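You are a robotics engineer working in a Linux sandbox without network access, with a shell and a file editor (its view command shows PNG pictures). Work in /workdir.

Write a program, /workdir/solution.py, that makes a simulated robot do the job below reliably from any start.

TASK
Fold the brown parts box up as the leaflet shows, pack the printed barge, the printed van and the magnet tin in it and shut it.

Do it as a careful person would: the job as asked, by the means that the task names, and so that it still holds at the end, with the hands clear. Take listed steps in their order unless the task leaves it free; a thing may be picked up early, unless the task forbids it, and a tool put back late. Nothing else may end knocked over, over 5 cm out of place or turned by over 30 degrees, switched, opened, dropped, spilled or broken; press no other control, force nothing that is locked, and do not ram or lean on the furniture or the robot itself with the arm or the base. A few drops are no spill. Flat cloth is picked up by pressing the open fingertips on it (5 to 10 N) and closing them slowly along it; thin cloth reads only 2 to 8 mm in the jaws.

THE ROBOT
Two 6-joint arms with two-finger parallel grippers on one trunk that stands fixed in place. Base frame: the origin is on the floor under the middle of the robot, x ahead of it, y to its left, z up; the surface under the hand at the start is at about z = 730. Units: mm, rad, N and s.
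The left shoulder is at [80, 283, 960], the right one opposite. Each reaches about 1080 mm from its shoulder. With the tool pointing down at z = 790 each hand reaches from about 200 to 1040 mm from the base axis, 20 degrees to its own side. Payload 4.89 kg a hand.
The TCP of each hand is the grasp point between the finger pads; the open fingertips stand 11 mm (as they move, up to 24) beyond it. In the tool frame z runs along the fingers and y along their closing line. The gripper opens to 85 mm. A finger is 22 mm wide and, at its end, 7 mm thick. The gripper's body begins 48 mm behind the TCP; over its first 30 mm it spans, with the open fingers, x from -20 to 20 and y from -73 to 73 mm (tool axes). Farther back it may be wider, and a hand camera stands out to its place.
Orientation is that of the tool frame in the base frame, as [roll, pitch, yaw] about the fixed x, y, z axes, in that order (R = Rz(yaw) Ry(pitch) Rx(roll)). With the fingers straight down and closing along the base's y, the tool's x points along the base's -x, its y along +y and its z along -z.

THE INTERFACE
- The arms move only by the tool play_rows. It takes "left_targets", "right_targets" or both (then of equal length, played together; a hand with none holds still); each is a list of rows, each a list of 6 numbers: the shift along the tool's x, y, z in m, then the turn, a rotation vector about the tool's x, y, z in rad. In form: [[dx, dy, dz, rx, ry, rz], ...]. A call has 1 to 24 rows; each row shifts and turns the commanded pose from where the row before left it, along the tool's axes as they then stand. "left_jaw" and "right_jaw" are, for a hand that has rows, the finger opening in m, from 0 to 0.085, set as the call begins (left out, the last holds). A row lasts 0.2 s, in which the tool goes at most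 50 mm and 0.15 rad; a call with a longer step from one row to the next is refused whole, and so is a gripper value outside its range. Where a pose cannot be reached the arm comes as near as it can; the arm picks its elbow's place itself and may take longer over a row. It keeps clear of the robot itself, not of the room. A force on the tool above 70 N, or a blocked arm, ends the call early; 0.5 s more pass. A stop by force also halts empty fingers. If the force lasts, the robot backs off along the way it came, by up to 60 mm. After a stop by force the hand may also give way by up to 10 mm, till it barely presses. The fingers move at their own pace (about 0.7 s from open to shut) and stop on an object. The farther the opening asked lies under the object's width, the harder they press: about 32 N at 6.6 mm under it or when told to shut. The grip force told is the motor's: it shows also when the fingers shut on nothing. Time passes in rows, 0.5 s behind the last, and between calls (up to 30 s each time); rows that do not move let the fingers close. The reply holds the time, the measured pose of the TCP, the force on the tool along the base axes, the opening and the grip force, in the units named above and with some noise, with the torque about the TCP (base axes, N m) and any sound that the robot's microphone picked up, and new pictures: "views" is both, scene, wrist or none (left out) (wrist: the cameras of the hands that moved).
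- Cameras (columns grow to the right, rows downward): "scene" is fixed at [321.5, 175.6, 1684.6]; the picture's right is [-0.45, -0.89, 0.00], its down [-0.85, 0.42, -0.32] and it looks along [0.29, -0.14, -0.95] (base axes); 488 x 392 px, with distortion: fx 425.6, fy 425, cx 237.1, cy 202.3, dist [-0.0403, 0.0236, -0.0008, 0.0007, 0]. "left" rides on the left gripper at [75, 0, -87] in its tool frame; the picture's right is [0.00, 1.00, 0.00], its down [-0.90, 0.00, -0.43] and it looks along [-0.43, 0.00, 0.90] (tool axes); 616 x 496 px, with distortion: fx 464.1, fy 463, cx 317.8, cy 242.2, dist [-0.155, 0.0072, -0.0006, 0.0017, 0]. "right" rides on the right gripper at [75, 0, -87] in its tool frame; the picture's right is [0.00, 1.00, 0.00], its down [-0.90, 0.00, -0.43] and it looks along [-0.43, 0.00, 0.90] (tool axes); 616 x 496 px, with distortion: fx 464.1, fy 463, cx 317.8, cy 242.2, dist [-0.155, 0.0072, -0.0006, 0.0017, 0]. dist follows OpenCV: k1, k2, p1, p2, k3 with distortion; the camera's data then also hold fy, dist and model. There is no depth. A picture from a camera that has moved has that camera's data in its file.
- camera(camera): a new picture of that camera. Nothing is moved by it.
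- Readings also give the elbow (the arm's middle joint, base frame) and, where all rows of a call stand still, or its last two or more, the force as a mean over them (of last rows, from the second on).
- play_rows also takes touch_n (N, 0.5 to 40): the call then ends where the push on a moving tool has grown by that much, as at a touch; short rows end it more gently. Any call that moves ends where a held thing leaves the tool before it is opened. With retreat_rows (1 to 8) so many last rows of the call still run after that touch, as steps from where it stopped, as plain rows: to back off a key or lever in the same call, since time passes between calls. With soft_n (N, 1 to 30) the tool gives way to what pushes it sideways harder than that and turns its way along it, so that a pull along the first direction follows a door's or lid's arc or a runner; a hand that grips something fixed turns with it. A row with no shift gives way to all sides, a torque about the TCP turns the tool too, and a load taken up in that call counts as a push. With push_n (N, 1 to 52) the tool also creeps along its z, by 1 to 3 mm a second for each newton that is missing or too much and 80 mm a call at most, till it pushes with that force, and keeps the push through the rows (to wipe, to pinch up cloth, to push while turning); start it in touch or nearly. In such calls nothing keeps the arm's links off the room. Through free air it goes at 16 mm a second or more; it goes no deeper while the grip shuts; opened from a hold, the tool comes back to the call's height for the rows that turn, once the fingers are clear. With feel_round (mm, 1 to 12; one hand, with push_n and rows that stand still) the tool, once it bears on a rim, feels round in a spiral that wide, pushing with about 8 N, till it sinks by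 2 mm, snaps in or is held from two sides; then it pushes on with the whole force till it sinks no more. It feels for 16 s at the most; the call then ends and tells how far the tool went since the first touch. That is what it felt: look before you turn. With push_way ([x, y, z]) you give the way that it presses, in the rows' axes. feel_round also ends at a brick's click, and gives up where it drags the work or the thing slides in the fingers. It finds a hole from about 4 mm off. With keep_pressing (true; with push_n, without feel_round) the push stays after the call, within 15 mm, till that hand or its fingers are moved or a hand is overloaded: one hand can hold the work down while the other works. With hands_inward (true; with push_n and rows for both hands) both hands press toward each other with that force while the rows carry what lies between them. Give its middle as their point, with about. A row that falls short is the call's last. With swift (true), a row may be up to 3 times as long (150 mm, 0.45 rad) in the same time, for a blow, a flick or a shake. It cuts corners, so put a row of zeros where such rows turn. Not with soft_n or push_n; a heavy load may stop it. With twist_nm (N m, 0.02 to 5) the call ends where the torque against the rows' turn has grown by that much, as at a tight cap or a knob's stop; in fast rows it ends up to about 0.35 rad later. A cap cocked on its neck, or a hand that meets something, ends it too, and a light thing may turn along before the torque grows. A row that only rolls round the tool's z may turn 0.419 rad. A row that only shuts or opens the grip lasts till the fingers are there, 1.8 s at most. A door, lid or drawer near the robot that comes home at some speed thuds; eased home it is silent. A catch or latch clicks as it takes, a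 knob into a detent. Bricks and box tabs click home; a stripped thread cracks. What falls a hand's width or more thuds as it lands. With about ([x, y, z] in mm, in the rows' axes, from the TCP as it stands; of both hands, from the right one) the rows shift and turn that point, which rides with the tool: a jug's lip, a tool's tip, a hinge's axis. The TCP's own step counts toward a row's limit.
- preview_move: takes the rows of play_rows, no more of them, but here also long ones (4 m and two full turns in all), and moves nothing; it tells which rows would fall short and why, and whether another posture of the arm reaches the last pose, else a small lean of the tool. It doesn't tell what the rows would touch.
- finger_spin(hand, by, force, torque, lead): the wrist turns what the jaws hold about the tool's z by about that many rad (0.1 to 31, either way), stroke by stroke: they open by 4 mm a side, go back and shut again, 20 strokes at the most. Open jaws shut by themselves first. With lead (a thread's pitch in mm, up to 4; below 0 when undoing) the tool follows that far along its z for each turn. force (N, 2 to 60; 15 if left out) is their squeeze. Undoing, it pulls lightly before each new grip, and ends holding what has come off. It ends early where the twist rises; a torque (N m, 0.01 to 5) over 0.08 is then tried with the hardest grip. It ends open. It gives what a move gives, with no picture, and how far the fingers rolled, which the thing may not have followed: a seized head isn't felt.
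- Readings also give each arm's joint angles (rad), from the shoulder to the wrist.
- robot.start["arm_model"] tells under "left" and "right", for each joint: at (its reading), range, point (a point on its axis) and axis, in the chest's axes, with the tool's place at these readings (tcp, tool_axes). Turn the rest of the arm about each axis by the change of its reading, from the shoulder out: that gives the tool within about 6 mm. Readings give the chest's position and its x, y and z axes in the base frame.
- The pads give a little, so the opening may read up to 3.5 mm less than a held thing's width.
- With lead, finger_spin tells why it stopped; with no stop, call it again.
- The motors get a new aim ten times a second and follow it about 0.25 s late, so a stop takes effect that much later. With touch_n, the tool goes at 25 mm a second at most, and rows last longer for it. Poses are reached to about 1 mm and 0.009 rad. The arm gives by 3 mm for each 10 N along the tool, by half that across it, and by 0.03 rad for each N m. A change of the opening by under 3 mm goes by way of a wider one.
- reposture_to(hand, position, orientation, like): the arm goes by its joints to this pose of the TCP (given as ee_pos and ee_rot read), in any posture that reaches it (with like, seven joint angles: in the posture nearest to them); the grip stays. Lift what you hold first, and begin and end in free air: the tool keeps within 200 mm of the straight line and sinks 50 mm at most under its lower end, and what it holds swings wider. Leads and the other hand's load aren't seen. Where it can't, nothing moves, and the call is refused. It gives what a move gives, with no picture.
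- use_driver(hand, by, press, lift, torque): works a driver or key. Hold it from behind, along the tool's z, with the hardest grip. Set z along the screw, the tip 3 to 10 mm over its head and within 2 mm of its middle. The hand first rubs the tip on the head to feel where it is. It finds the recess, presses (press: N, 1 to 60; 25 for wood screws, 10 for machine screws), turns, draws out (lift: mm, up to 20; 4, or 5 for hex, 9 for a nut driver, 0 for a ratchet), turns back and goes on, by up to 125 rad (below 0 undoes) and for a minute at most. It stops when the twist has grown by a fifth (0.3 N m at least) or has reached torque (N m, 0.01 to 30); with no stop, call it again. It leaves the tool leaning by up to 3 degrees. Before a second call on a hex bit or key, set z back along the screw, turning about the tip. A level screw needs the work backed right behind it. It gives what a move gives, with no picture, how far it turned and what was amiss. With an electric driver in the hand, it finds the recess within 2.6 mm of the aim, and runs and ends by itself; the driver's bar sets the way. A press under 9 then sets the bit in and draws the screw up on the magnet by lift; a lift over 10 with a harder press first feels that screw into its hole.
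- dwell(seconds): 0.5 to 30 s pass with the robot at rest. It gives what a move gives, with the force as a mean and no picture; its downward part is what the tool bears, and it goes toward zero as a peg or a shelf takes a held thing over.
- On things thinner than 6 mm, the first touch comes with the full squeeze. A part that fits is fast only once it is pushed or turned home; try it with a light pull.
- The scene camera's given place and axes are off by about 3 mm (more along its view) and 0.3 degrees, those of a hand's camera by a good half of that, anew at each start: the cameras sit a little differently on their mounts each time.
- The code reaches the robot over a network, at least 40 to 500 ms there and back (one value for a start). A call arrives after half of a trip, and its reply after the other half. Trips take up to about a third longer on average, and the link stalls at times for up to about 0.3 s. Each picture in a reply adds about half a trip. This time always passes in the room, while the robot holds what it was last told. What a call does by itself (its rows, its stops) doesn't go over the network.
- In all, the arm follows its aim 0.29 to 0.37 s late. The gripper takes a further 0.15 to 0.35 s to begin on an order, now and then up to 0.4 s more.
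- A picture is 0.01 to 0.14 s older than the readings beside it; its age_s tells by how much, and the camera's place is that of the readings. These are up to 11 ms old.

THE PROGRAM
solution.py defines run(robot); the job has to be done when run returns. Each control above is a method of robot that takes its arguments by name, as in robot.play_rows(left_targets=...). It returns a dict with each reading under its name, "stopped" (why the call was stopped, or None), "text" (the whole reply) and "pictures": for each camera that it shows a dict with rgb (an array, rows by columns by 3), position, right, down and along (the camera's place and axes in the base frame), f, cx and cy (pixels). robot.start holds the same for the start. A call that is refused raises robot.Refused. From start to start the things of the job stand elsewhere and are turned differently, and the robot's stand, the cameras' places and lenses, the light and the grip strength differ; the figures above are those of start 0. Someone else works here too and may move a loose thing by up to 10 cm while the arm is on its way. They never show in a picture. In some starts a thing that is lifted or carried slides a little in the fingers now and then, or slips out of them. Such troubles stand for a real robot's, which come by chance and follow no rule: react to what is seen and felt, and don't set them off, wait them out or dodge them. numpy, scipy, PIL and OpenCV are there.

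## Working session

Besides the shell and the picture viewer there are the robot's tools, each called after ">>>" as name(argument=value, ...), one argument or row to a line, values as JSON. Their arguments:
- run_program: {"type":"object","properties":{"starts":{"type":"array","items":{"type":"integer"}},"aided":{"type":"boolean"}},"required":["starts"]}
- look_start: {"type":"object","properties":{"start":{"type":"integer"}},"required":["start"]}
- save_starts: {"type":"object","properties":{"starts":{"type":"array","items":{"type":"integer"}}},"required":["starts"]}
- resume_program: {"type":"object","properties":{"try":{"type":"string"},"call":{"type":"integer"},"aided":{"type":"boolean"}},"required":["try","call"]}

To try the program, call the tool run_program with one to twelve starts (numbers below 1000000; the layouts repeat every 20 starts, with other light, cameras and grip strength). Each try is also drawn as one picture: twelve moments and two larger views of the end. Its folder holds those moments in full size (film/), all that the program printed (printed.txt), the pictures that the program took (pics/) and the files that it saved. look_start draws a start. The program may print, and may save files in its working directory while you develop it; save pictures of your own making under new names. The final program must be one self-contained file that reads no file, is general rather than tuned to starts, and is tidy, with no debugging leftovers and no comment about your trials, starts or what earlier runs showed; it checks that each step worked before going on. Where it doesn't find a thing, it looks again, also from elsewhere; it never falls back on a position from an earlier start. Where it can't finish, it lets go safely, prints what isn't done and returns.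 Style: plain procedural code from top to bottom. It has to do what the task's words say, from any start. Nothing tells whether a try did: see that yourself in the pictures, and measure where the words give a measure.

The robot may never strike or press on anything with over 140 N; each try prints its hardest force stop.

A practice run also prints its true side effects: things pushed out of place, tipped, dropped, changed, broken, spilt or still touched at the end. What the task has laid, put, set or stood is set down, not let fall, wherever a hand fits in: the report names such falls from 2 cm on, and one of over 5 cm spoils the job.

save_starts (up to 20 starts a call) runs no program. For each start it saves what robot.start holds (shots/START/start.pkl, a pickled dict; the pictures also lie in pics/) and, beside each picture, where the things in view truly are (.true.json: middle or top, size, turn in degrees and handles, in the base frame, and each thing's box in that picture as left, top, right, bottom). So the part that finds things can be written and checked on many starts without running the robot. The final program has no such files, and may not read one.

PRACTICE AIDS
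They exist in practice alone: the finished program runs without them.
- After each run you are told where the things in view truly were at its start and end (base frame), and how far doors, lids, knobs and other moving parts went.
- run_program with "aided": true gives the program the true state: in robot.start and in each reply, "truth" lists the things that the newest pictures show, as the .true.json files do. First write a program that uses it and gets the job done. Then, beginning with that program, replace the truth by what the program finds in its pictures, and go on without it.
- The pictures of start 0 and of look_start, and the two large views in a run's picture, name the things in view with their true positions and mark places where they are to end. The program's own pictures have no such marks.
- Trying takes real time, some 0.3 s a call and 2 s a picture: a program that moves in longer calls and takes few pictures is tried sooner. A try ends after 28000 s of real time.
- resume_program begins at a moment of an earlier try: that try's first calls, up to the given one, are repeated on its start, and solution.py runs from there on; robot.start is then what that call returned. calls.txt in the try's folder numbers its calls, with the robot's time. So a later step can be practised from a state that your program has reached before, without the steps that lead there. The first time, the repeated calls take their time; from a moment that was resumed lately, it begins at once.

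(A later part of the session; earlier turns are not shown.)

>>> run_program(
  starts=[135,118,103,122,101,104,155,158,153,143,159,146],
  aided=true,
)

```text
start 135: the program ran to its end; ended at 2 s after 2 calls; force stops 0; side effects: none; picture: runs/058_start135/film.png
truly, at the start (base frame, mm): brown parts box middle [337.0, -354.0, 731.0], turned -52.0 degrees; printed barge middle [416.0, -125.0, 739.0], turned -141.0 degrees; brown parts box inside top [339.0, -353.0, 733.0], turned -52.0 degrees; printed van middle [516.0, -637.0, 739.0], turned -128.0 degrees; magnet tin middle [344.0, -623.0, 738.0], turned -78.0 degrees; brown parts box right side middle [402.0, -436.0, 731.0], turned to 0.0 degrees (shut 90.0, open 0.0); brown parts box right front ear middle [333.0, -489.0, 731.0], turned to -0.0 degrees (shut 90.0, open 0.0); brown parts box right back ear middle [467.0, -384.0, 731.0], turned to 0.0 degrees (shut 90.0, open 0.0); brown parts box front wall middle [271.0, -405.0, 731.0], turned to -0.0 degrees (shut 90.0, open 0.0); brown parts box lid flap middle [525.0, -207.0, 731.0], turned to 0.0 degrees (shut 90.0, open 0.0); brown parts box wall top middle [251.0, -421.0, 731.0], turned to -0.0 degrees (shut 90.0, open 0.0); brown parts box back wall middle [404.0, -302.0, 731.0], turned to -0.0 degrees (shut 90.0, open 0.0); brown parts box inner wall middle [231.0, -437.0, 731.0], turned to 0.0 degrees (shut 90.0, open 0.0); brown parts box right lid wing middle [526.0, -325.0, 731.0], turned to 0.0 degrees (shut 90.0, open 0.0); brown parts box left lid wing middle [411.0, -178.0, 731.0], turned to 0.0 degrees (shut 90.0, open 0.0); brown parts box lid middle [466.0, -253.0, 731.0], turned to -0.0 degrees (shut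 90.0, open 0.0)
truly, at the end (base frame, mm): brown parts box middle [337.0, -354.0, 731.0], turned -52.0 degrees; printed barge middle [416.0, -125.0, 739.0], turned -141.0 degrees; brown parts box inside top [339.0, -353.0, 733.0], turned -52.0 degrees; printed van middle [516.0, -637.0, 739.0], turned -128.0 degrees; magnet tin middle [344.0, -623.0, 738.0], turned -78.0 degrees; brown parts box right side middle [402.0, -436.0, 731.0], turned to 0.0 degrees (shut 90.0, open 0.0); brown parts box right front ear middle [333.0, -489.0, 731.0], turned to -0.0 degrees (shut 90.0, open 0.0); brown parts box right back ear middle [467.0, -384.0, 731.0], turned to 0.0 degrees (shut 90.0, open 0.0); brown parts box front wall middle [271.0, -405.0, 731.0], turned to -0.0 degrees (shut 90.0, open 0.0); brown parts box lid flap middle [525.0, -207.0, 731.0], turned to 0.0 degrees (shut 90.0, open 0.0); brown parts box wall top middle [251.0, -421.0, 731.0], turned to -0.0 degrees (shut 90.0, open 0.0); brown parts box back wall middle [404.0, -302.0, 731.0], turned to -0.0 degrees (shut 90.0, open 0.0); brown parts box inner wall middle [231.0, -437.0, 731.0], turned to 0.0 degrees (shut 90.0, open 0.0); brown parts box right lid wing middle [526.0, -325.0, 731.0], turned to 0.0 degrees (shut 90.0, open 0.0); brown parts box left lid wing middle [411.0, -178.0, 731.0], turned to 0.0 degrees (shut 90.0, open 0.0); brown parts box lid middle [466.0, -253.0, 731.0], turned to -0.0 degrees (shut 90.0, open 0.0)
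truly, parts that move: brown parts box right side turns from 90 (shut) to 0 (open) degrees: 0 at the start, 0 to 0 on the way, 0 at the end; brown parts box right front ear turns from 90 (shut) to 0 (open) degrees: -0 at the start, -0 to -0 on the way, -0 at the end; brown parts box right back ear turns from 90 (shut) to 0 (open) degrees: 0 at the start, 0 to 0 on the way, 0 at the end; brown parts box front wall turns from 90 (shut) to 0 (open) degrees: -0 at the start, -0 to -0 on the way, -0 at the end; brown parts box lid flap turns from 90 (shut) to 0 (open) degrees: 0 at the start, 0 to 0 on the way, 0 at the end; brown parts box wall top turns from 90 (shut) to 0 (open) degrees: -0 at the start, -0 to -0 on the way, -0 at the end; brown parts box back wall turns from 90 (shut) to 0 (open) degrees: -0 at the start, -0 to -0 on the way, -0 at the end; brown parts box inner wall turns from 90 (shut) to 0 (open) degrees: 0 at the start, 0 to 0 on the way, 0 at the end
solution.py", line 2043, in f
    log(_N[0],'%.0fs'%r['clock'],'<'.join(names[:3]),*['%s %s F%s op%.1f'%(h[0],carried(np.linalg.inv(B),r[h+'_ee_pos']),np.array(r[h+'_force'])@B[:3,:3],r[h+'_opening']) for h in hs],(r['stopped'] or '')[:110],*heard)
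                      ~^^^^^^^^^
KeyError: 'clock'

start 118: the program ran to its end; ended at 2 s after 2 calls; force stops 0; side effects: none; picture: runs/058_start118/film.png
truly, at the start (base frame, mm): brown parts box middle [600.0, 47.0, 731.0], turned 127.0 degrees; printed barge middle [402.0, 156.0, 739.0], turned -113.0 degrees; brown parts box inside top [599.0, 46.0, 733.0], turned 127.0 degrees; printed van middle [821.0, 76.0, 739.0], turned 130.0 degrees; magnet tin middle [940.0, 43.0, 738.0], turned -134.0 degrees; parts box leaflet middle [886.0, 314.0, 863.0], turned -45.0 degrees; brown parts box right front ear middle [607.0, 183.0, 731.0], turned to -0.0 degrees (shut 90.0, open 0.0); brown parts box left lid wing middle [523.0, -127.0, 731.0], turned to 0.0 degrees (shut 90.0, open 0.0); brown parts box left back ear middle [595.0, -86.0, 731.0], turned to 0.0 degrees (shut 90.0, open 0.0); brown parts box inner wall middle [709.0, 129.0, 731.0], turned to 0.0 degrees (shut 90.0, open 0.0); brown parts box wall top middle [688.0, 113.0, 731.0], turned to -0.0 degrees (shut 90.0, open 0.0); brown parts box front wall middle [667.0, 98.0, 731.0], turned to -0.0 degrees (shut 90.0, open 0.0); brown parts box right side middle [538.0, 131.0, 731.0], turned to -0.0 degrees (shut 90.0, open 0.0); brown parts box left side middle [662.0, -36.0, 731.0], turned to -0.0 degrees (shut 90.0, open 0.0); brown parts box lid middle [469.0, -50.0, 731.0], turned to -0.0 degrees (shut 90.0, open 0.0); brown parts box lid flap middle [409.0, -95.0, 731.0], turned to -0.0 degrees (shut 90.0, open 0.0)
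truly, at the end (base frame, mm): brown parts box middle [600.0, 47.0, 731.0], turned 127.0 degrees; printed barge middle [402.0, 156.0, 739.0], turned -113.0 degrees; brown parts box inside top [599.0, 46.0, 733.0], turned 127.0 degrees; printed van middle [821.0, 76.0, 739.0], turned 130.0 degrees; magnet tin middle [940.0, 43.0, 738.0], turned -134.0 degrees; parts box leaflet middle [886.0, 314.0, 863.0], turned -45.0 degrees; brown parts box right front ear middle [607.0, 183.0, 731.0], turned to -0.0 degrees (shut 90.0, open 0.0); brown parts box left lid wing middle [523.0, -127.0, 731.0], turned to 0.0 degrees (shut 90.0, open 0.0); brown parts box left back ear middle [595.0, -86.0, 731.0], turned to 0.0 degrees (shut 90.0, open 0.0); brown parts box inner wall middle [709.0, 129.0, 731.0], turned to 0.0 degrees (shut 90.0, open 0.0); brown parts box wall top middle [688.0, 113.0, 731.0], turned to -0.0 degrees (shut 90.0, open 0.0); brown parts box front wall middle [667.0, 98.0, 731.0], turned to -0.0 degrees (shut 90.0, open 0.0); brown parts box right side middle [538.0, 131.0, 731.0], turned to -0.0 degrees (shut 90.0, open 0.0); brown parts box left side middle [662.0, -36.0, 731.0], turned to -0.0 degrees (shut 90.0, open 0.0); brown parts box lid middle [469.0, -50.0, 731.0], turned to -0.0 degrees (shut 90.0, open 0.0); brown parts box lid flap middle [409.0, -95.0, 731.0], turned to -0.0 degrees (shut 90.0, open 0.0)
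truly, parts that move: brown parts box right front ear turns from 90 (shut) to 0 (open) degrees: -0 at the start, -0 to -0 on the way, -0 at the end; brown parts box left lid wing turns from 90 (shut) to 0 (open) degrees: 0 at the start, 0 to 0 on the way, 0 at the end; brown parts box left back ear turns from 90 (shut) to 0 (open) degrees: 0 at the start, 0 to 0 on the way, 0 at the end; brown parts box inner wall turns from 90 (shut) to 0 (open) degrees: 0 at the start, 0 to 0 on the way, 0 at the end; brown parts box wall top turns from 90 (shut) to 0 (open) degrees: -0 at the start, -0 to -0 on the way, -0 at the end; brown parts box front wall turns from 90 (shut) to 0 (open) degrees: -0 at the start, -0 to -0 on the way, -0 at the end; brown parts box right side turns from 90 (shut) to 0 (open) degrees: -0 at the start, -0 to -0 on the way, -0 at the end; brown parts box left side turns from 90 (shut) to 0 (open) degrees: -0 at the start, -0 to -0 on the way, -0 at the end
solution.py", line 2043, in f
    log(_N[0],'%.0fs'%r['clock'],'<'.join(names[:3]),*['%s %s F%s op%.1f'%(h[0],carried(np.linalg.inv(B),r[h+'_ee_pos']),np.array(r[h+'_force'])@B[:3,:3],r[h+'_opening']) for h in hs],(r['stopped'] or '')[:110],*heard)
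                      ~^^^^^^^^^
KeyError: 'clock'

start 103: the program ran to its end; ended at 3 s after 2 calls; force stops 0; side effects: none; picture: runs/058_start103/film.png
truly, at the start (base frame, mm): brown parts box middle [586.0, 196.0, 731.0], turned 136.0 degrees; printed barge middle [324.0, 181.0, 739.0], turned 177.0 degrees; brown parts box inside top [585.0, 195.0, 733.0], turned 136.0 degrees; printed van middle [803.0, -25.0, 739.0], turned -148.0 degrees; magnet tin middle [677.0, -3.0, 738.0], turned -104.0 degrees; parts box leaflet middle [813.0, 381.0, 863.0], turned -46.0 degrees; brown parts box left lid wing middle [540.0, 11.0, 731.0], turned to 0.0 degrees (shut 90.0, open 0.0); brown parts box left back ear middle [604.0, 64.0, 731.0], turned to 0.0 degrees (shut 90.0, open 0.0); brown parts box lid flap middle [422.0, 24.0, 731.0], turned to 0.0 degrees (shut 90.0, open 0.0); brown parts box inner wall middle [680.0, 295.0, 731.0], turned to 0.0 degrees (shut 90.0, open 0.0); brown parts box lid middle [474.0, 78.0, 731.0], turned to -0.0 degrees (shut 90.0, open 0.0); brown parts box wall top middle [662.0, 276.0, 731.0], turned to -0.0 degrees (shut 90.0, open 0.0); brown parts box front wall middle [644.0, 257.0, 731.0], turned to -0.0 degrees (shut 90.0, open 0.0); brown parts box right front ear middle [571.0, 331.0, 731.0], turned to -0.0 degrees (shut 90.0, open 0.0); brown parts box back wall middle [528.0, 135.0, 731.0], turned to -0.0 degrees (shut 90.0, open 0.0); brown parts box left side middle [662.0, 124.0, 731.0], turned to 0.0 degrees (shut 90.0, open 0.0)
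truly, at the end (base frame, mm): brown parts box middle [586.0, 196.0, 731.0], turned 136.0 degrees; printed barge middle [324.0, 181.0, 739.0], turned 177.0 degrees; brown parts box inside top [585.0, 195.0, 733.0], turned 136.0 degrees; printed van middle [803.0, -25.0, 739.0], turned -148.0 degrees; magnet tin middle [677.0, -3.0, 738.0], turned -104.0 degrees; parts box leaflet middle [813.0, 381.0, 863.0], turned -46.0 degrees; brown parts box left lid wing middle [540.0, 11.0, 731.0], turned to 0.0 degrees (shut 90.0, open 0.0); brown parts box left back ear middle [604.0, 64.0, 731.0], turned to 0.0 degrees (shut 90.0, open 0.0); brown parts box lid flap middle [422.0, 24.0, 731.0], turned to 0.0 degrees (shut 90.0, open 0.0); brown parts box inner wall middle [680.0, 295.0, 731.0], turned to 0.0 degrees (shut 90.0, open 0.0); brown parts box lid middle [474.0, 78.0, 731.0], turned to -0.0 degrees (shut 90.0, open 0.0); brown parts box wall top middle [662.0, 276.0, 731.0], turned to -0.0 degrees (shut 90.0, open 0.0); brown parts box front wall middle [644.0, 257.0, 731.0], turned to -0.0 degrees (shut 90.0, open 0.0); brown parts box right front ear middle [571.0, 331.0, 731.0], turned to -0.0 degrees (shut 90.0, open 0.0); brown parts box back wall middle [528.0, 135.0, 731.0], turned to -0.0 degrees (shut 90.0, open 0.0); brown parts box left side middle [662.0, 124.0, 731.0], turned to 0.0 degrees (shut 90.0, open 0.0)
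truly, parts that move: brown parts box left lid wing turns from 90 (shut) to 0 (open) degrees: 0 at the start, 0 to 0 on the way, 0 at the end; brown parts box left back ear turns from 90 (shut) to 0 (open) degrees: 0 at the start, 0 to 0 on the way, 0 at the end; brown parts box lid flap turns from 90 (shut) to 0 (open) degrees: 0 at the start, 0 to 0 on the way, 0 at the end; brown parts box inner wall turns from 90 (shut) to 0 (open) degrees: 0 at the start, 0 to 0 on the way, 0 at the end; brown parts box lid turns from 90 (shut) to 0 (open) degrees: -0 at the start, -0 to -0 on the way, -0 at the end; brown parts box wall top turns from 90 (shut) to 0 (open) degrees: -0 at the start, -0 to -0 on the way, -0 at the end; brown parts box front wall turns from 90 (shut) to 0 (open) degrees: -0 at the start, -0 to -0 on the way, -0 at the end; brown parts box right front ear turns from 90 (shut) to 0 (open) degrees: -0 at the start, -0 to -0 on the way, -0 at the end
solution.py", line 2043, in f
    log(_N[0],'%.0fs'%r['clock'],'<'.join(names[:3]),*['%s %s F%s op%.1f'%(h[0],carried(np.linalg.inv(B),r[h+'_ee_pos']),np.array(r[h+'_force'])@B[:3,:3],r[h+'_opening']) for h in hs],(r['stopped'] or '')[:110],*heard)
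                      ~^^^^^^^^^
KeyError: 'clock'

start 122: the program ran to its end; ended at 2 s after 2 calls; force stops 0; side effects: none; picture: runs/058_start122/film.png
truly, at the start (base frame, mm): brown parts box middle [553.0, -80.0, 731.0], turned -48.0 degrees; printed barge middle [508.0, 214.0, 739.0], turned -103.0 degrees; brown parts box inside top [554.0, -78.0, 733.0], turned -48.0 degrees; printed van middle [780.0, -126.0, 739.0], turned -110.0 degrees; magnet tin middle [693.0, -239.0, 738.0], turned -47.0 degrees; brown parts box left lid wing middle [614.0, 101.0, 731.0], turned to 0.0 degrees (shut 90.0, open 0.0); brown parts box left back ear middle [546.0, 54.0, 731.0], turned to 0.0 degrees (shut 90.0, open 0.0); parts box leaflet middle [777.0, 238.0, 863.0], turned -31.0 degrees; brown parts box left side middle [484.0, -2.0, 731.0], turned to 0.0 degrees (shut 90.0, open 0.0); brown parts box right front ear middle [558.0, -215.0, 731.0], turned to -0.0 degrees (shut 90.0, open 0.0); brown parts box lid middle [675.0, 29.0, 731.0], turned to -0.0 degrees (shut 90.0, open 0.0); brown parts box back wall middle [616.0, -23.0, 731.0], turned to -0.0 degrees (shut 90.0, open 0.0); brown parts box lid flap middle [730.0, 79.0, 731.0], turned to 0.0 degrees (shut 90.0, open 0.0); brown parts box inner wall middle [452.0, -170.0, 731.0], turned to -0.0 degrees (shut 90.0, open 0.0); brown parts box wall top middle [471.0, -153.0, 731.0], turned to -0.0 degrees (shut 90.0, open 0.0); brown parts box right side middle [623.0, -157.0, 731.0], turned to 0.0 degrees (shut 90.0, open 0.0)
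truly, at the end (base frame, mm): brown parts box middle [553.0, -80.0, 731.0], turned -48.0 degrees; printed barge middle [508.0, 214.0, 739.0], turned -103.0 degrees; brown parts box inside top [554.0, -78.0, 733.0], turned -48.0 degrees; printed van middle [780.0, -126.0, 739.0], turned -110.0 degrees; magnet tin middle [693.0, -239.0, 738.0], turned -47.0 degrees; brown parts box right front ear middle [558.0, -215.0, 731.0], turned to -0.0 degrees (shut 90.0, open 0.0); brown parts box left lid wing middle [614.0, 101.0, 731.0], turned to 0.0 degrees (shut 90.0, open 0.0); brown parts box left back ear middle [546.0, 54.0, 731.0], turned to 0.0 degrees (shut 90.0, open 0.0); brown parts box inner wall middle [452.0, -170.0, 731.0], turned to -0.0 degrees (shut 90.0, open 0.0); parts box leaflet middle [777.0, 238.0, 863.0], turned -31.0 degrees; brown parts box wall top middle [471.0, -153.0, 731.0], turned to -0.0 degrees (shut 90.0, open 0.0); brown parts box right side middle [623.0, -157.0, 731.0], turned to 0.0 degrees (shut 90.0, open 0.0); brown parts box front wall middle [490.0, -136.0, 731.0], turned to -0.0 degrees (shut 90.0, open 0.0); brown parts box left side middle [484.0, -2.0, 731.0], turned to 0.0 degrees (shut 90.0, open 0.0); brown parts box lid middle [675.0, 29.0, 731.0], turned to -0.0 degrees (shut 90.0, open 0.0); brown parts box back wall middle [616.0, -23.0, 731.0], turned to -0.0 degrees (shut 90.0, open 0.0)
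truly, parts that move: brown parts box left lid wing turns from 90 (shut) to 0 (open) degrees: 0 at the start, 0 to 0 on the way, 0 at the end; brown parts box left back ear turns from 90 (shut) to 0 (open) degrees: 0 at the start, 0 to 0 on the way, 0 at the end; brown parts box left side turns from 90 (shut) to 0 (open) degrees: 0 at the start, 0 to 0 on the way, 0 at the end; brown parts box right front ear turns from 90 (shut) to 0 (open) degrees: -0 at the start, -0 to -0 on the way, -0 at the end; brown parts box lid turns from 90 (shut) to 0 (open) degrees: -0 at the start, -0 to -0 on the way, -0 at the end; brown parts box back wall turns from 90 (shut) to 0 (open) degrees: -0 at the start, -0 to -0 on the way, -0 at the end; brown parts box lid flap turns from 90 (shut) to 0 (open) degrees: 0 at the start, 0 to 0 on the way, 0 at the end; brown parts box inner wall turns from 90 (shut) to 0 (open) degrees: -0 at the start, -0 to -0 on the way, -0 at the end
solution.py", line 2043, in f
    log(_N[0],'%.0fs'%r['clock'],'<'.join(names[:3]),*['%s %s F%s op%.1f'%(h[0],carried(np.linalg.inv(B),r[h+'_ee_pos']),np.array(r[h+'_force'])@B[:3,:3],r[h+'_opening']) for h in hs],(r['stopped'] or '')[:110],*heard)
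                      ~^^^^^^^^^
KeyError: 'clock'

start 101: the program ran to its end; ended at 2 s after 2 calls; force stops 0; side effects: none; picture: runs/058_start101/film.png
truly, at the start (base frame, mm): brown parts box middle [558.0, -9.0, 731.0], turned -46.0 degrees; printed barge middle [360.0, 94.0, 739.0], turned 172.0 degrees; brown parts box inside top [559.0, -7.0, 733.0], turned -46.0 degrees; printed van middle [674.0, -198.0, 739.0], turned -97.0 degrees; magnet tin middle [844.0, -260.0, 738.0], turned -115.0 degrees; brown parts box left lid wing middle [613.0, 174.0, 731.0], turned to 0.0 degrees (shut 90.0, open 0.0); brown parts box left back ear middle [546.0, 124.0, 731.0], turned to 0.0 degrees (shut 90.0, open 0.0); brown parts box lid middle [676.0, 105.0, 731.0], turned to -0.0 degrees (shut 90.0, open 0.0); brown parts box lid flap middle [729.0, 157.0, 731.0], turned to 0.0 degrees (shut 90.0, open 0.0); brown parts box back wall middle [619.0, 50.0, 731.0], turned to -0.0 degrees (shut 90.0, open 0.0); brown parts box left side middle [486.0, 66.0, 731.0], turned to 0.0 degrees (shut 90.0, open 0.0); parts box leaflet middle [838.0, 245.0, 863.0], turned -44.0 degrees; brown parts box right front ear middle [568.0, -144.0, 731.0], turned to -0.0 degrees (shut 90.0, open 0.0); brown parts box inner wall middle [460.0, -103.0, 731.0], turned to 0.0 degrees (shut 90.0, open 0.0); brown parts box right lid wing middle [742.0, 39.0, 731.0], turned to 0.0 degrees (shut 90.0, open 0.0); brown parts box wall top middle [479.0, -85.0, 731.0], turned to -0.0 degrees (shut 90.0, open 0.0)
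truly, at the end (base frame, mm): brown parts box middle [558.0, -9.0, 731.0], turned -46.0 degrees; printed barge middle [360.0, 94.0, 739.0], turned 172.0 degrees; brown parts box inside top [559.0, -7.0, 733.0], turned -46.0 degrees; printed van middle [674.0, -198.0, 739.0], turned -97.0 degrees; magnet tin middle [844.0, -260.0, 738.0], turned -115.0 degrees; brown parts box right front ear middle [568.0, -144.0, 731.0], turned to -0.0 degrees (shut 90.0, open 0.0); brown parts box left lid wing middle [613.0, 174.0, 731.0], turned to 0.0 degrees (shut 90.0, open 0.0); brown parts box left back ear middle [546.0, 124.0, 731.0], turned to 0.0 degrees (shut 90.0, open 0.0); brown parts box inner wall middle [460.0, -103.0, 731.0], turned to 0.0 degrees (shut 90.0, open 0.0); brown parts box wall top middle [479.0, -85.0, 731.0], turned to -0.0 degrees (shut 90.0, open 0.0); parts box leaflet middle [838.0, 245.0, 863.0], turned -44.0 degrees; brown parts box lid middle [676.0, 105.0, 731.0], turned to -0.0 degrees (shut 90.0, open 0.0); brown parts box lid flap middle [729.0, 157.0, 731.0], turned to 0.0 degrees (shut 90.0, open 0.0); brown parts box front wall middle [497.0, -67.0, 731.0], turned to -0.0 degrees (shut 90.0, open 0.0); brown parts box left side middle [486.0, 66.0, 731.0], turned to 0.0 degrees (shut 90.0, open 0.0); brown parts box back wall middle [619.0, 50.0, 731.0], turned to -0.0 degrees (shut 90.0, open 0.0)
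truly, parts that move: brown parts box left lid wing turns from 90 (shut) to 0 (open) degrees: 0 at the start, 0 to 0 on the way, 0 at the end; brown parts box left back ear turns from 90 (shut) to 0 (open) degrees: 0 at the start, 0 to 0 on the way, 0 at the end; brown parts box lid turns from 90 (shut) to 0 (open) degrees: -0 at the start, -0 to -0 on the way, -0 at the end; brown parts box lid flap turns from 90 (shut) to 0 (open) degrees: 0 at the start, 0 to 0 on the way, 0 at the end; brown parts box back wall turns from 90 (shut) to 0 (open) degrees: -0 at the start, -0 to -0 on the way, -0 at the end; brown parts box left side turns from 90 (shut) to 0 (open) degrees: 0 at the start, 0 to 0 on the way, 0 at the end; brown parts box right front ear turns from 90 (shut) to 0 (open) degrees: -0 at the start, -0 to -0 on the way, -0 at the end; brown parts box inner wall turns from 90 (shut) to 0 (open) degrees: 0 at the start, 0 to 0 on the way, 0 at the end
solution.py", line 2043, in f
    log(_N[0],'%.0fs'%r['clock'],'<'.join(names[:3]),*['%s %s F%s op%.1f'%(h[0],carried(np.linalg.inv(B),r[h+'_ee_pos']),np.array(r[h+'_force'])@B[:3,:3],r[h+'_opening']) for h in hs],(r['stopped'] or '')[:110],*heard)
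                      ~^^^^^^^^^
KeyError: 'clock'

start 104: the program ran to its end; ended at 2 s after 2 calls; force stops 0; side effects: none; picture: runs/058_start104/film.png
truly, at the start (base frame, mm): brown parts box middle [579.0, -155.0, 731.0], turned -36.0 degrees; printed barge middle [545.0, 154.0, 739.0], turned -21.0 degrees; brown parts box inside top [580.0, -153.0, 733.0], turned -36.0 degrees; printed van middle [738.0, -257.0, 739.0], turned -53.0 degrees; magnet tin middle [832.0, -190.0, 738.0], turned 49.0 degrees; brown parts box left lid wing middle [601.0, 34.0, 731.0], turned to 0.0 degrees (shut 90.0, open 0.0); brown parts box left back ear middle [544.0, -26.0, 731.0], turned to 0.0 degrees (shut 90.0, open 0.0); brown parts box right front ear middle [612.0, -286.0, 731.0], turned to -0.0 degrees (shut 90.0, open 0.0); brown parts box inner wall middle [499.0, -265.0, 731.0], turned to -0.0 degrees (shut 90.0, open 0.0); brown parts box lid middle [675.0, -23.0, 731.0], turned to -0.0 degrees (shut 90.0, open 0.0); brown parts box wall top middle [514.0, -244.0, 731.0], turned to -0.0 degrees (shut 90.0, open 0.0); brown parts box lid flap middle [719.0, 38.0, 731.0], turned to 0.0 degrees (shut 90.0, open 0.0); brown parts box front wall middle [530.0, -223.0, 731.0], turned to -0.0 degrees (shut 90.0, open 0.0); brown parts box back wall middle [629.0, -87.0, 731.0], turned to -0.0 degrees (shut 90.0, open 0.0); brown parts box left side middle [495.0, -94.0, 731.0], turned to 0.0 degrees (shut 90.0, open 0.0); brown parts box right side middle [664.0, -216.0, 731.0], turned to 0.0 degrees (shut 90.0, open 0.0)
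truly, at the end (base frame, mm): brown parts box middle [579.0, -155.0, 731.0], turned -36.0 degrees; printed barge middle [545.0, 154.0, 739.0], turned -21.0 degrees; brown parts box inside top [580.0, -153.0, 733.0], turned -36.0 degrees; printed van middle [738.0, -257.0, 739.0], turned -53.0 degrees; magnet tin middle [832.0, -190.0, 738.0], turned 49.0 degrees; brown parts box right front ear middle [612.0, -286.0, 731.0], turned to -0.0 degrees (shut 90.0, open 0.0); brown parts box inner wall middle [499.0, -265.0, 731.0], turned to -0.0 degrees (shut 90.0, open 0.0); brown parts box wall top middle [514.0, -244.0, 731.0], turned to -0.0 degrees (shut 90.0, open 0.0); brown parts box front wall middle [530.0, -223.0, 731.0], turned to -0.0 degrees (shut 90.0, open 0.0); brown parts box right side middle [664.0, -216.0, 731.0], turned to 0.0 degrees (shut 90.0, open 0.0); brown parts box left lid wing middle [601.0, 34.0, 731.0], turned to 0.0 degrees (shut 90.0, open 0.0); brown parts box left back ear middle [544.0, -26.0, 731.0], turned to 0.0 degrees (shut 90.0, open 0.0); brown parts box lid middle [675.0, -23.0, 731.0], turned to -0.0 degrees (shut 90.0, open 0.0); brown parts box lid flap middle [719.0, 38.0, 731.0], turned to 0.0 degrees (shut 90.0, open 0.0); brown parts box left front ear middle [444.0, -164.0, 731.0], turned to -0.0 degrees (shut 90.0, open 0.0); brown parts box back wall middle [629.0, -87.0, 731.0], turned to -0.0 degrees (shut 90.0, open 0.0)
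truly, parts that move: brown parts box left lid wing turns from 90 (shut) to 0 (open) degrees: 0 at the start, 0 to 0 on the way, 0 at the end; brown parts box left back ear turns from 90 (shut) to 0 (open) degrees: 0 at the start, 0 to 0 on the way, 0 at the end; brown parts box right front ear turns from 90 (shut) to 0 (open) degrees: -0 at the start, -0 to -0 on the way, -0 at the end; brown parts box inner wall turns from 90 (shut) to 0 (open) degrees: -0 at the start, -0 to -0 on the way, -0 at the end; brown parts box lid turns from 90 (shut) to 0 (open) degrees: -0 at the start, -0 to -0 on the way, -0 at the end; brown parts box wall top turns from 90 (shut) to 0 (open) degrees: -0 at the start, -0 to -0 on the way, -0 at the end; brown parts box lid flap turns from 90 (shut) to 0 (open) degrees: 0 at the start, 0 to 0 on the way, 0 at the end; brown parts box front wall turns from 90 (shut) to 0 (open) degrees: -0 at the start, -0 to -0 on the way, -0 at the end
solution.py", line 2043, in f
    log(_N[0],'%.0fs'%r['clock'],'<'.join(names[:3]),*['%s %s F%s op%.1f'%(h[0],carried(np.linalg.inv(B),r[h+'_ee_pos']),np.array(r[h+'_force'])@B[:3,:3],r[h+'_opening']) for h in hs],(r['stopped'] or '')[:110],*heard)
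                      ~^^^^^^^^^
KeyError: 'clock'

start 155: the program ran to its end; ended at 2 s after 2 calls; force stops 0; side effects: none; picture: runs/058_start155/film.png
truly, at the start (base frame, mm): brown parts box middle [337.0, -354.0, 731.0], turned -52.0 degrees; printed barge middle [416.0, -125.0, 739.0], turned -141.0 degrees; brown parts box inside top [339.0, -353.0, 733.0], turned -52.0 degrees; printed van middle [516.0, -637.0, 739.0], turned -128.0 degrees; magnet tin middle [344.0, -623.0, 738.0], turned -78.0 degrees; brown parts box lid flap middle [525.0, -207.0, 731.0], turned to 0.0 degrees (shut 90.0, open 0.0); brown parts box left lid wing middle [411.0, -178.0, 731.0], turned to 0.0 degrees (shut 90.0, open 0.0); brown parts box right side middle [402.0, -436.0, 731.0], turned to 0.0 degrees (shut 90.0, open 0.0); brown parts box right front ear middle [333.0, -489.0, 731.0], turned to -0.0 degrees (shut 90.0, open 0.0); brown parts box lid middle [466.0, -253.0, 731.0], turned to -0.0 degrees (shut 90.0, open 0.0); brown parts box right back ear middle [467.0, -384.0, 731.0], turned to 0.0 degrees (shut 90.0, open 0.0); yellow tray middle [405.0, -825.0, 742.0], turned -90.0 degrees; parts box leaflet middle [773.0, -342.0, 863.0], turned -90.0 degrees; vat film leaflet middle [764.0, -820.0, 863.0], turned -90.0 degrees; brown parts box right lid wing middle [526.0, -325.0, 731.0], turned to 0.0 degrees (shut 90.0, open 0.0); brown parts box left back ear middle [339.0, -220.0, 731.0], turned to 0.0 degrees (shut 90.0, open 0.0)
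truly, at the end (base frame, mm): brown parts box middle [337.0, -354.0, 731.0], turned -52.0 degrees; printed barge middle [416.0, -125.0, 739.0], turned -141.0 degrees; brown parts box inside top [339.0, -353.0, 733.0], turned -52.0 degrees; printed van middle [516.0, -637.0, 739.0], turned -128.0 degrees; magnet tin middle [344.0, -623.0, 738.0], turned -78.0 degrees; brown parts box right side middle [402.0, -436.0, 731.0], turned to 0.0 degrees (shut 90.0, open 0.0); brown parts box right front ear middle [333.0, -489.0, 731.0], turned to -0.0 degrees (shut 90.0, open 0.0); brown parts box right back ear middle [467.0, -384.0, 731.0], turned to 0.0 degrees (shut 90.0, open 0.0); brown parts box lid flap middle [525.0, -207.0, 731.0], turned to 0.0 degrees (shut 90.0, open 0.0); yellow tray middle [405.0, -825.0, 742.0], turned -90.0 degrees; vat film leaflet middle [764.0, -820.0, 863.0], turned -90.0 degrees; brown parts box right lid wing middle [526.0, -325.0, 731.0], turned to 0.0 degrees (shut 90.0, open 0.0); brown parts box left lid wing middle [411.0, -178.0, 731.0], turned to 0.0 degrees (shut 90.0, open 0.0); parts box leaflet middle [773.0, -342.0, 863.0], turned -90.0 degrees; brown parts box lid middle [466.0, -253.0, 731.0], turned to -0.0 degrees (shut 90.0, open 0.0); brown parts box front wall middle [271.0, -405.0, 731.0], turned to -0.0 degrees (shut 90.0, open 0.0)
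truly, parts that move: brown parts box lid flap turns from 90 (shut) to 0 (open) degrees: 0 at the start, 0 to 0 on the way, 0 at the end; brown parts box left lid wing turns from 90 (shut) to 0 (open) degrees: 0 at the start, 0 to 0 on the way, 0 at the end; brown parts box right side turns from 90 (shut) to 0 (open) degrees: 0 at the start, 0 to 0 on the way, 0 at the end; brown parts box right front ear turns from 90 (shut) to 0 (open) degrees: -0 at the start, -0 to -0 on the way, -0 at the end; brown parts box lid turns from 90 (shut) to 0 (open) degrees: -0 at the start, -0 to -0 on the way, -0 at the end; brown parts box right back ear turns from 90 (shut) to 0 (open) degrees: 0 at the start, 0 to 0 on the way, 0 at the end; brown parts box right lid wing turns from 90 (shut) to 0 (open) degrees: 0 at the start, 0 to 0 on the way, 0 at the end; brown parts box left back ear turns from 90 (shut) to 0 (open) degrees: 0 at the start, 0 to 0 on the way, 0 at the end
solution.py", line 2043, in f
    log(_N[0],'%.0fs'%r['clock'],'<'.join(names[:3]),*['%s %s F%s op%.1f'%(h[0],carried(np.linalg.inv(B),r[h+'_ee_pos']),np.array(r[h+'_force'])@B[:3,:3],r[h+'_opening']) for h in hs],(r['stopped'] or '')[:110],*heard)
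                      ~^^^^^^^^^
KeyError: 'clock'

start 158: the program ran to its end; ended at 2 s after 2 calls; force stops 0; side effects: none; picture: runs/058_start158/film.png
truly, at the start (base frame, mm): brown parts box middle [600.0, 47.0, 731.0], turned 127.0 degrees; printed barge middle [402.0, 156.0, 739.0], turned -113.0 degrees; brown parts box inside top [599.0, 46.0, 733.0], turned 127.0 degrees; printed van middle [821.0, 76.0, 739.0], turned 130.0 degrees; magnet tin middle [940.0, 43.0, 738.0], turned -134.0 degrees; brown parts box right front ear middle [607.0, 183.0, 731.0], turned to -0.0 degrees (shut 90.0, open 0.0); brown parts box right side middle [538.0, 131.0, 731.0], turned to -0.0 degrees (shut 90.0, open 0.0); brown parts box right back ear middle [471.0, 81.0, 731.0], turned to 0.0 degrees (shut 90.0, open 0.0); brown parts box front wall middle [667.0, 98.0, 731.0], turned to -0.0 degrees (shut 90.0, open 0.0); brown parts box wall top middle [688.0, 113.0, 731.0], turned to -0.0 degrees (shut 90.0, open 0.0); brown parts box inner wall middle [709.0, 129.0, 731.0], turned to 0.0 degrees (shut 90.0, open 0.0); brown parts box back wall middle [532.0, -3.0, 731.0], turned to -0.0 degrees (shut 90.0, open 0.0); brown parts box left back ear middle [595.0, -86.0, 731.0], turned to 0.0 degrees (shut 90.0, open 0.0); brown parts box right lid wing middle [411.0, 23.0, 731.0], turned to 0.0 degrees (shut 90.0, open 0.0); brown parts box left lid wing middle [523.0, -127.0, 731.0], turned to 0.0 degrees (shut 90.0, open 0.0); brown parts box left side middle [662.0, -36.0, 731.0], turned to -0.0 degrees (shut 90.0, open 0.0)
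truly, at the end (base frame, mm): brown parts box middle [600.0, 47.0, 731.0], turned 127.0 degrees; printed barge middle [402.0, 156.0, 739.0], turned -113.0 degrees; brown parts box inside top [599.0, 46.0, 733.0], turned 127.0 degrees; printed van middle [821.0, 76.0, 739.0], turned 130.0 degrees; magnet tin middle [940.0, 43.0, 738.0], turned -134.0 degrees; brown parts box right front ear middle [607.0, 183.0, 731.0], turned to -0.0 degrees (shut 90.0, open 0.0); brown parts box right side middle [538.0, 131.0, 731.0], turned to -0.0 degrees (shut 90.0, open 0.0); brown parts box right back ear middle [471.0, 81.0, 731.0], turned to 0.0 degrees (shut 90.0, open 0.0); brown parts box front wall middle [667.0, 98.0, 731.0], turned to -0.0 degrees (shut 90.0, open 0.0); brown parts box wall top middle [688.0, 113.0, 731.0], turned to -0.0 degrees (shut 90.0, open 0.0); brown parts box inner wall middle [709.0, 129.0, 731.0], turned to 0.0 degrees (shut 90.0, open 0.0); brown parts box left back ear middle [595.0, -86.0, 731.0], turned to 0.0 degrees (shut 90.0, open 0.0); brown parts box left lid wing middle [523.0, -127.0, 731.0], turned to 0.0 degrees (shut 90.0, open 0.0); brown parts box left side middle [662.0, -36.0, 731.0], turned to -0.0 degrees (shut 90.0, open 0.0); brown parts box back wall middle [532.0, -3.0, 731.0], turned to -0.0 degrees (shut 90.0, open 0.0); brown parts box right lid wing middle [411.0, 23.0, 731.0], turned to 0.0 degrees (shut 90.0, open 0.0)
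truly, parts that move: brown parts box right front ear turns from 90 (shut) to 0 (open) degrees: -0 at the start, -0 to -0 on the way, -0 at the end; brown parts box right side turns from 90 (shut) to 0 (open) degrees: -0 at the start, -0 to -0 on the way, -0 at the end; brown parts box right back ear turns from 90 (shut) to 0 (open) degrees: 0 at the start, 0 to 0 on the way, 0 at the end; brown parts box front wall turns from 90 (shut) to 0 (open) degrees: -0 at the start, -0 to -0 on the way, -0 at the end; brown parts box wall top turns from 90 (shut) to 0 (open) degrees: -0 at the start, -0 to -0 on the way, -0 at the end; brown parts box inner wall turns from 90 (shut) to 0 (open) degrees: 0 at the start, 0 to 0 on the way, 0 at the end; brown parts box back wall turns from 90 (shut) to 0 (open) degrees: -0 at the start, -0 to -0 on the way, -0 at the end; brown parts box left back ear turns from 90 (shut) to 0 (open) degrees: 0 at the start, 0 to 0 on the way, 0 at the end
solution.py", line 2043, in f
    log(_N[0],'%.0fs'%r['clock'],'<'.join(names[:3]),*['%s %s F%s op%.1f'%(h[0],carried(np.linalg.inv(B),r[h+'_ee_pos']),np.array(r[h+'_force'])@B[:3,:3],r[h+'_opening']) for h in hs],(r['stopped'] or '')[:110],*heard)
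                      ~^^^^^^^^^
KeyError: 'clock'

start 153: the program ran to its end; ended at 2 s after 2 calls; force stops 0; side effects: none; picture: runs/058_start153/film.png
truly, at the start (base frame, mm): brown parts box middle [403.0, 25.0, 731.0], turned -79.0 degrees; printed barge middle [413.0, 232.0, 739.0], turned -52.0 degrees; brown parts box inside top [404.0, 25.0, 733.0], turned -79.0 degrees; printed van middle [350.0, -232.0, 739.0], turned -60.0 degrees; magnet tin middle [505.0, -166.0, 738.0], turned -91.0 degrees; parts box leaflet middle [803.0, 69.0, 863.0], turned -88.0 degrees; vat film leaflet middle [814.0, -420.0, 863.0], turned -90.0 degrees; brown parts box left lid wing middle [548.0, 148.0, 731.0], turned to 0.0 degrees (shut 90.0, open 0.0); brown parts box lid flap middle [636.0, 70.0, 731.0], turned to 0.0 degrees (shut 90.0, open 0.0); yellow tray middle [455.0, -425.0, 742.0], turned -90.0 degrees; brown parts box lid middle [563.0, 56.0, 731.0], turned to -0.0 degrees (shut 90.0, open 0.0); brown parts box left back ear middle [465.0, 143.0, 731.0], turned to 0.0 degrees (shut 90.0, open 0.0); brown parts box right lid wing middle [583.0, -36.0, 731.0], turned to 0.0 degrees (shut 90.0, open 0.0); brown parts box right back ear middle [504.0, -62.0, 731.0], turned to 0.0 degrees (shut 90.0, open 0.0); brown parts box back wall middle [485.0, 41.0, 731.0], turned to -0.0 degrees (shut 90.0, open 0.0); brown parts box right side middle [422.0, -78.0, 731.0], turned to 0.0 degrees (shut 90.0, open 0.0)
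truly, at the end (base frame, mm): brown parts box middle [403.0, 25.0, 731.0], turned -79.0 degrees; printed barge middle [413.0, 232.0, 739.0], turned -52.0 degrees; brown parts box inside top [404.0, 25.0, 733.0], turned -79.0 degrees; printed van middle [350.0, -232.0, 739.0], turned -60.0 degrees; magnet tin middle [505.0, -166.0, 738.0], turned -91.0 degrees; vat film leaflet middle [814.0, -420.0, 863.0], turned -90.0 degrees; parts box leaflet middle [803.0, 69.0, 863.0], turned -88.0 degrees; yellow tray middle [455.0, -425.0, 742.0], turned -90.0 degrees; brown parts box left lid wing middle [548.0, 148.0, 731.0], turned to 0.0 degrees (shut 90.0, open 0.0); brown parts box lid flap middle [636.0, 70.0, 731.0], turned to 0.0 degrees (shut 90.0, open 0.0); brown parts box lid middle [563.0, 56.0, 731.0], turned to -0.0 degrees (shut 90.0, open 0.0); brown parts box right lid wing middle [583.0, -36.0, 731.0], turned to 0.0 degrees (shut 90.0, open 0.0); brown parts box right back ear middle [504.0, -62.0, 731.0], turned to 0.0 degrees (shut 90.0, open 0.0); brown parts box left back ear middle [465.0, 143.0, 731.0], turned to 0.0 degrees (shut 90.0, open 0.0); brown parts box right side middle [422.0, -78.0, 731.0], turned to 0.0 degrees (shut 90.0, open 0.0); brown parts box back wall middle [485.0, 41.0, 731.0], turned to -0.0 degrees (shut 90.0, open 0.0)
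truly, parts that move: brown parts box left lid wing turns from 90 (shut) to 0 (open) degrees: 0 at the start, 0 to 0 on the way, 0 at the end; brown parts box lid flap turns from 90 (shut) to 0 (open) degrees: 0 at the start, 0 to 0 on the way, 0 at the end; brown parts box lid turns from 90 (shut) to 0 (open) degrees: -0 at the start, -0 to -0 on the way, -0 at the end; brown parts box left back ear turns from 90 (shut) to 0 (open) degrees: 0 at the start, 0 to 0 on the way, 0 at the end; brown parts box right lid wing turns from 90 (shut) to 0 (open) degrees: 0 at the start, 0 to 0 on the way, 0 at the end; brown parts box right back ear turns from 90 (shut) to 0 (open) degrees: 0 at the start, 0 to 0 on the way, 0 at the end; brown parts box back wall turns from 90 (shut) to 0 (open) degrees: -0 at the start, -0 to -0 on the way, -0 at the end; brown parts box right side turns from 90 (shut) to 0 (open) degrees: 0 at the start, 0 to 0 on the way, 0 at the end
solution.py", line 2043, in f
    log(_N[0],'%.0fs'%r['clock'],'<'.join(names[:3]),*['%s %s F%s op%.1f'%(h[0],carried(np.linalg.inv(B),r[h+'_ee_pos']),np.array(r[h+'_force'])@B[:3,:3],r[h+'_opening']) for h in hs],(r['stopped'] or '')[:110],*heard)
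                      ~^^^^^^^^^
KeyError: 'clock'

start 143: the program ran to its end; ended at 2 s after 2 calls; force stops 0; side effects: none; picture: runs/058_start143/film.png
truly, at the start (base frame, mm): brown parts box middle [586.0, 196.0, 731.0], turned 136.0 degrees; printed barge middle [324.0, 181.0, 739.0], turned 177.0 degrees; brown parts box inside top [585.0, 195.0, 733.0], turned 136.0 degrees; printed van middle [803.0, -25.0, 739.0], turned -148.0 degrees; magnet tin middle [677.0, -3.0, 738.0], turned -104.0 degrees; brown parts box right side middle [511.0, 268.0, 731.0], turned to 0.0 degrees (shut 90.0, open 0.0); brown parts box right front ear middle [571.0, 331.0, 731.0], turned to -0.0 degrees (shut 90.0, open 0.0); brown parts box right back ear middle [453.0, 207.0, 731.0], turned to 0.0 degrees (shut 90.0, open 0.0); brown parts box front wall middle [644.0, 257.0, 731.0], turned to -0.0 degrees (shut 90.0, open 0.0); brown parts box wall top middle [662.0, 276.0, 731.0], turned to -0.0 degrees (shut 90.0, open 0.0); brown parts box inner wall middle [680.0, 295.0, 731.0], turned to 0.0 degrees (shut 90.0, open 0.0); brown parts box back wall middle [528.0, 135.0, 731.0], turned to -0.0 degrees (shut 90.0, open 0.0); brown parts box right lid wing middle [404.0, 140.0, 731.0], turned to 0.0 degrees (shut 90.0, open 0.0); brown parts box left side middle [662.0, 124.0, 731.0], turned to 0.0 degrees (shut 90.0, open 0.0); parts box leaflet middle [813.0, 381.0, 863.0], turned -46.0 degrees; brown parts box lid middle [474.0, 78.0, 731.0], turned to -0.0 degrees (shut 90.0, open 0.0)
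truly, at the end (base frame, mm): brown parts box middle [586.0, 196.0, 731.0], turned 136.0 degrees; printed barge middle [324.0, 181.0, 739.0], turned 177.0 degrees; brown parts box inside top [585.0, 195.0, 733.0], turned 136.0 degrees; printed van middle [803.0, -25.0, 739.0], turned -148.0 degrees; magnet tin middle [677.0, -3.0, 738.0], turned -104.0 degrees; brown parts box right side middle [511.0, 268.0, 731.0], turned to 0.0 degrees (shut 90.0, open 0.0); brown parts box right front ear middle [571.0, 331.0, 731.0], turned to -0.0 degrees (shut 90.0, open 0.0); brown parts box right back ear middle [453.0, 207.0, 731.0], turned to 0.0 degrees (shut 90.0, open 0.0); brown parts box front wall middle [644.0, 257.0, 731.0], turned to -0.0 degrees (shut 90.0, open 0.0); brown parts box wall top middle [662.0, 276.0, 731.0], turned to -0.0 degrees (shut 90.0, open 0.0); brown parts box inner wall middle [680.0, 295.0, 731.0], turned to 0.0 degrees (shut 90.0, open 0.0); brown parts box back wall middle [528.0, 135.0, 731.0], turned to -0.0 degrees (shut 90.0, open 0.0); brown parts box left lid wing middle [540.0, 11.0, 731.0], turned to 0.0 degrees (shut 90.0, open 0.0); brown parts box right lid wing middle [404.0, 140.0, 731.0], turned to 0.0 degrees (shut 90.0, open 0.0); parts box leaflet middle [813.0, 381.0, 863.0], turned -46.0 degrees; brown parts box left side middle [662.0, 124.0, 731.0], turned to 0.0 degrees (shut 90.0, open 0.0)
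truly, parts that move: brown parts box right side turns from 90 (shut) to 0 (open) degrees: 0 at the start, 0 to 0 on the way, 0 at the end; brown parts box right front ear turns from 90 (shut) to 0 (open) degrees: -0 at the start, -0 to -0 on the way, -0 at the end; brown parts box right back ear turns from 90 (shut) to 0 (open) degrees: 0 at the start, 0 to 0 on the way, 0 at the end; brown parts box front wall turns from 90 (shut) to 0 (open) degrees: -0 at the start, -0 to -0 on the way, -0 at the end; brown parts box wall top turns from 90 (shut) to 0 (open) degrees: -0 at the start, -0 to -0 on the way, -0 at the end; brown parts box inner wall turns from 90 (shut) to 0 (open) degrees: 0 at the start, 0 to 0 on the way, 0 at the end; brown parts box back wall turns from 90 (shut) to 0 (open) degrees: -0 at the start, -0 to -0 on the way, -0 at the end; brown parts box right lid wing turns from 90 (shut) to 0 (open) degrees: 0 at the start, 0 to 0 on the way, 0 at the end
solution.py", line 2043, in f
    log(_N[0],'%.0fs'%r['clock'],'<'.join(names[:3]),*['%s %s F%s op%.1f'%(h[0],carried(np.linalg.inv(B),r[h+'_ee_pos']),np.array(r[h+'_force'])@B[:3,:3],r[h+'_opening']) for h in hs],(r['stopped'] or '')[:110],*heard)
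                      ~^^^^^^^^^
KeyError: 'clock'

start 159: the program ran to its end; ended at 3 s after 2 calls; force stops 0; side effects: none; picture: runs/058_start159/film.png
truly, at the start (base frame, mm): brown parts box middle [726.0, 23.0, 731.0], turned 53.0 degrees; printed barge middle [433.0, 63.0, 739.0], turned -16.0 degrees; brown parts box inside top [725.0, 24.0, 733.0], turned 53.0 degrees; printed van middle [821.0, -201.0, 739.0], turned -77.0 degrees; magnet tin middle [701.0, -188.0, 738.0], turned 65.0 degrees; brown parts box left front ear middle [734.0, -112.0, 731.0], turned to -0.0 degrees (shut 90.0, open 0.0); brown parts box right lid wing middle [649.0, 197.0, 731.0], turned to 0.0 degrees (shut 90.0, open 0.0); brown parts box lid flap middle [535.0, 165.0, 731.0], turned to 0.0 degrees (shut 90.0, open 0.0); brown parts box lid middle [595.0, 120.0, 731.0], turned to -0.0 degrees (shut 90.0, open 0.0); parts box leaflet middle [880.0, 278.0, 863.0], turned -42.0 degrees; brown parts box right back ear middle [721.0, 157.0, 731.0], turned to 0.0 degrees (shut 90.0, open 0.0); brown parts box left side middle [664.0, -60.0, 731.0], turned to 0.0 degrees (shut 90.0, open 0.0); brown parts box back wall middle [659.0, 73.0, 731.0], turned to -0.0 degrees (shut 90.0, open 0.0); brown parts box inner wall middle [835.0, -58.0, 731.0], turned to 0.0 degrees (shut 90.0, open 0.0); brown parts box wall top middle [815.0, -42.0, 731.0], turned to -0.0 degrees (shut 90.0, open 0.0); brown parts box front wall middle [794.0, -27.0, 731.0], turned to -0.0 degrees (shut 90.0, open 0.0)
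truly, at the end (base frame, mm): brown parts box middle [726.0, 23.0, 731.0], turned 53.0 degrees; printed barge middle [433.0, 63.0, 739.0], turned -16.0 degrees; brown parts box inside top [725.0, 24.0, 733.0], turned 53.0 degrees; printed van middle [821.0, -201.0, 739.0], turned -77.0 degrees; magnet tin middle [701.0, -188.0, 738.0], turned 65.0 degrees; brown parts box left front ear middle [734.0, -112.0, 731.0], turned to -0.0 degrees (shut 90.0, open 0.0); brown parts box right lid wing middle [649.0, 197.0, 731.0], turned to 0.0 degrees (shut 90.0, open 0.0); brown parts box lid flap middle [535.0, 165.0, 731.0], turned to 0.0 degrees (shut 90.0, open 0.0); brown parts box left side middle [664.0, -60.0, 731.0], turned to 0.0 degrees (shut 90.0, open 0.0); parts box leaflet middle [880.0, 278.0, 863.0], turned -42.0 degrees; brown parts box lid middle [595.0, 120.0, 731.0], turned to -0.0 degrees (shut 90.0, open 0.0); brown parts box right back ear middle [721.0, 157.0, 731.0], turned to 0.0 degrees (shut 90.0, open 0.0); brown parts box inner wall middle [835.0, -58.0, 731.0], turned to 0.0 degrees (shut 90.0, open 0.0); brown parts box wall top middle [815.0, -42.0, 731.0], turned to -0.0 degrees (shut 90.0, open 0.0); brown parts box front wall middle [794.0, -27.0, 731.0], turned to -0.0 degrees (shut 90.0, open 0.0); yellow tray middle [1011.0, -297.0, 742.0], turned -45.0 degrees
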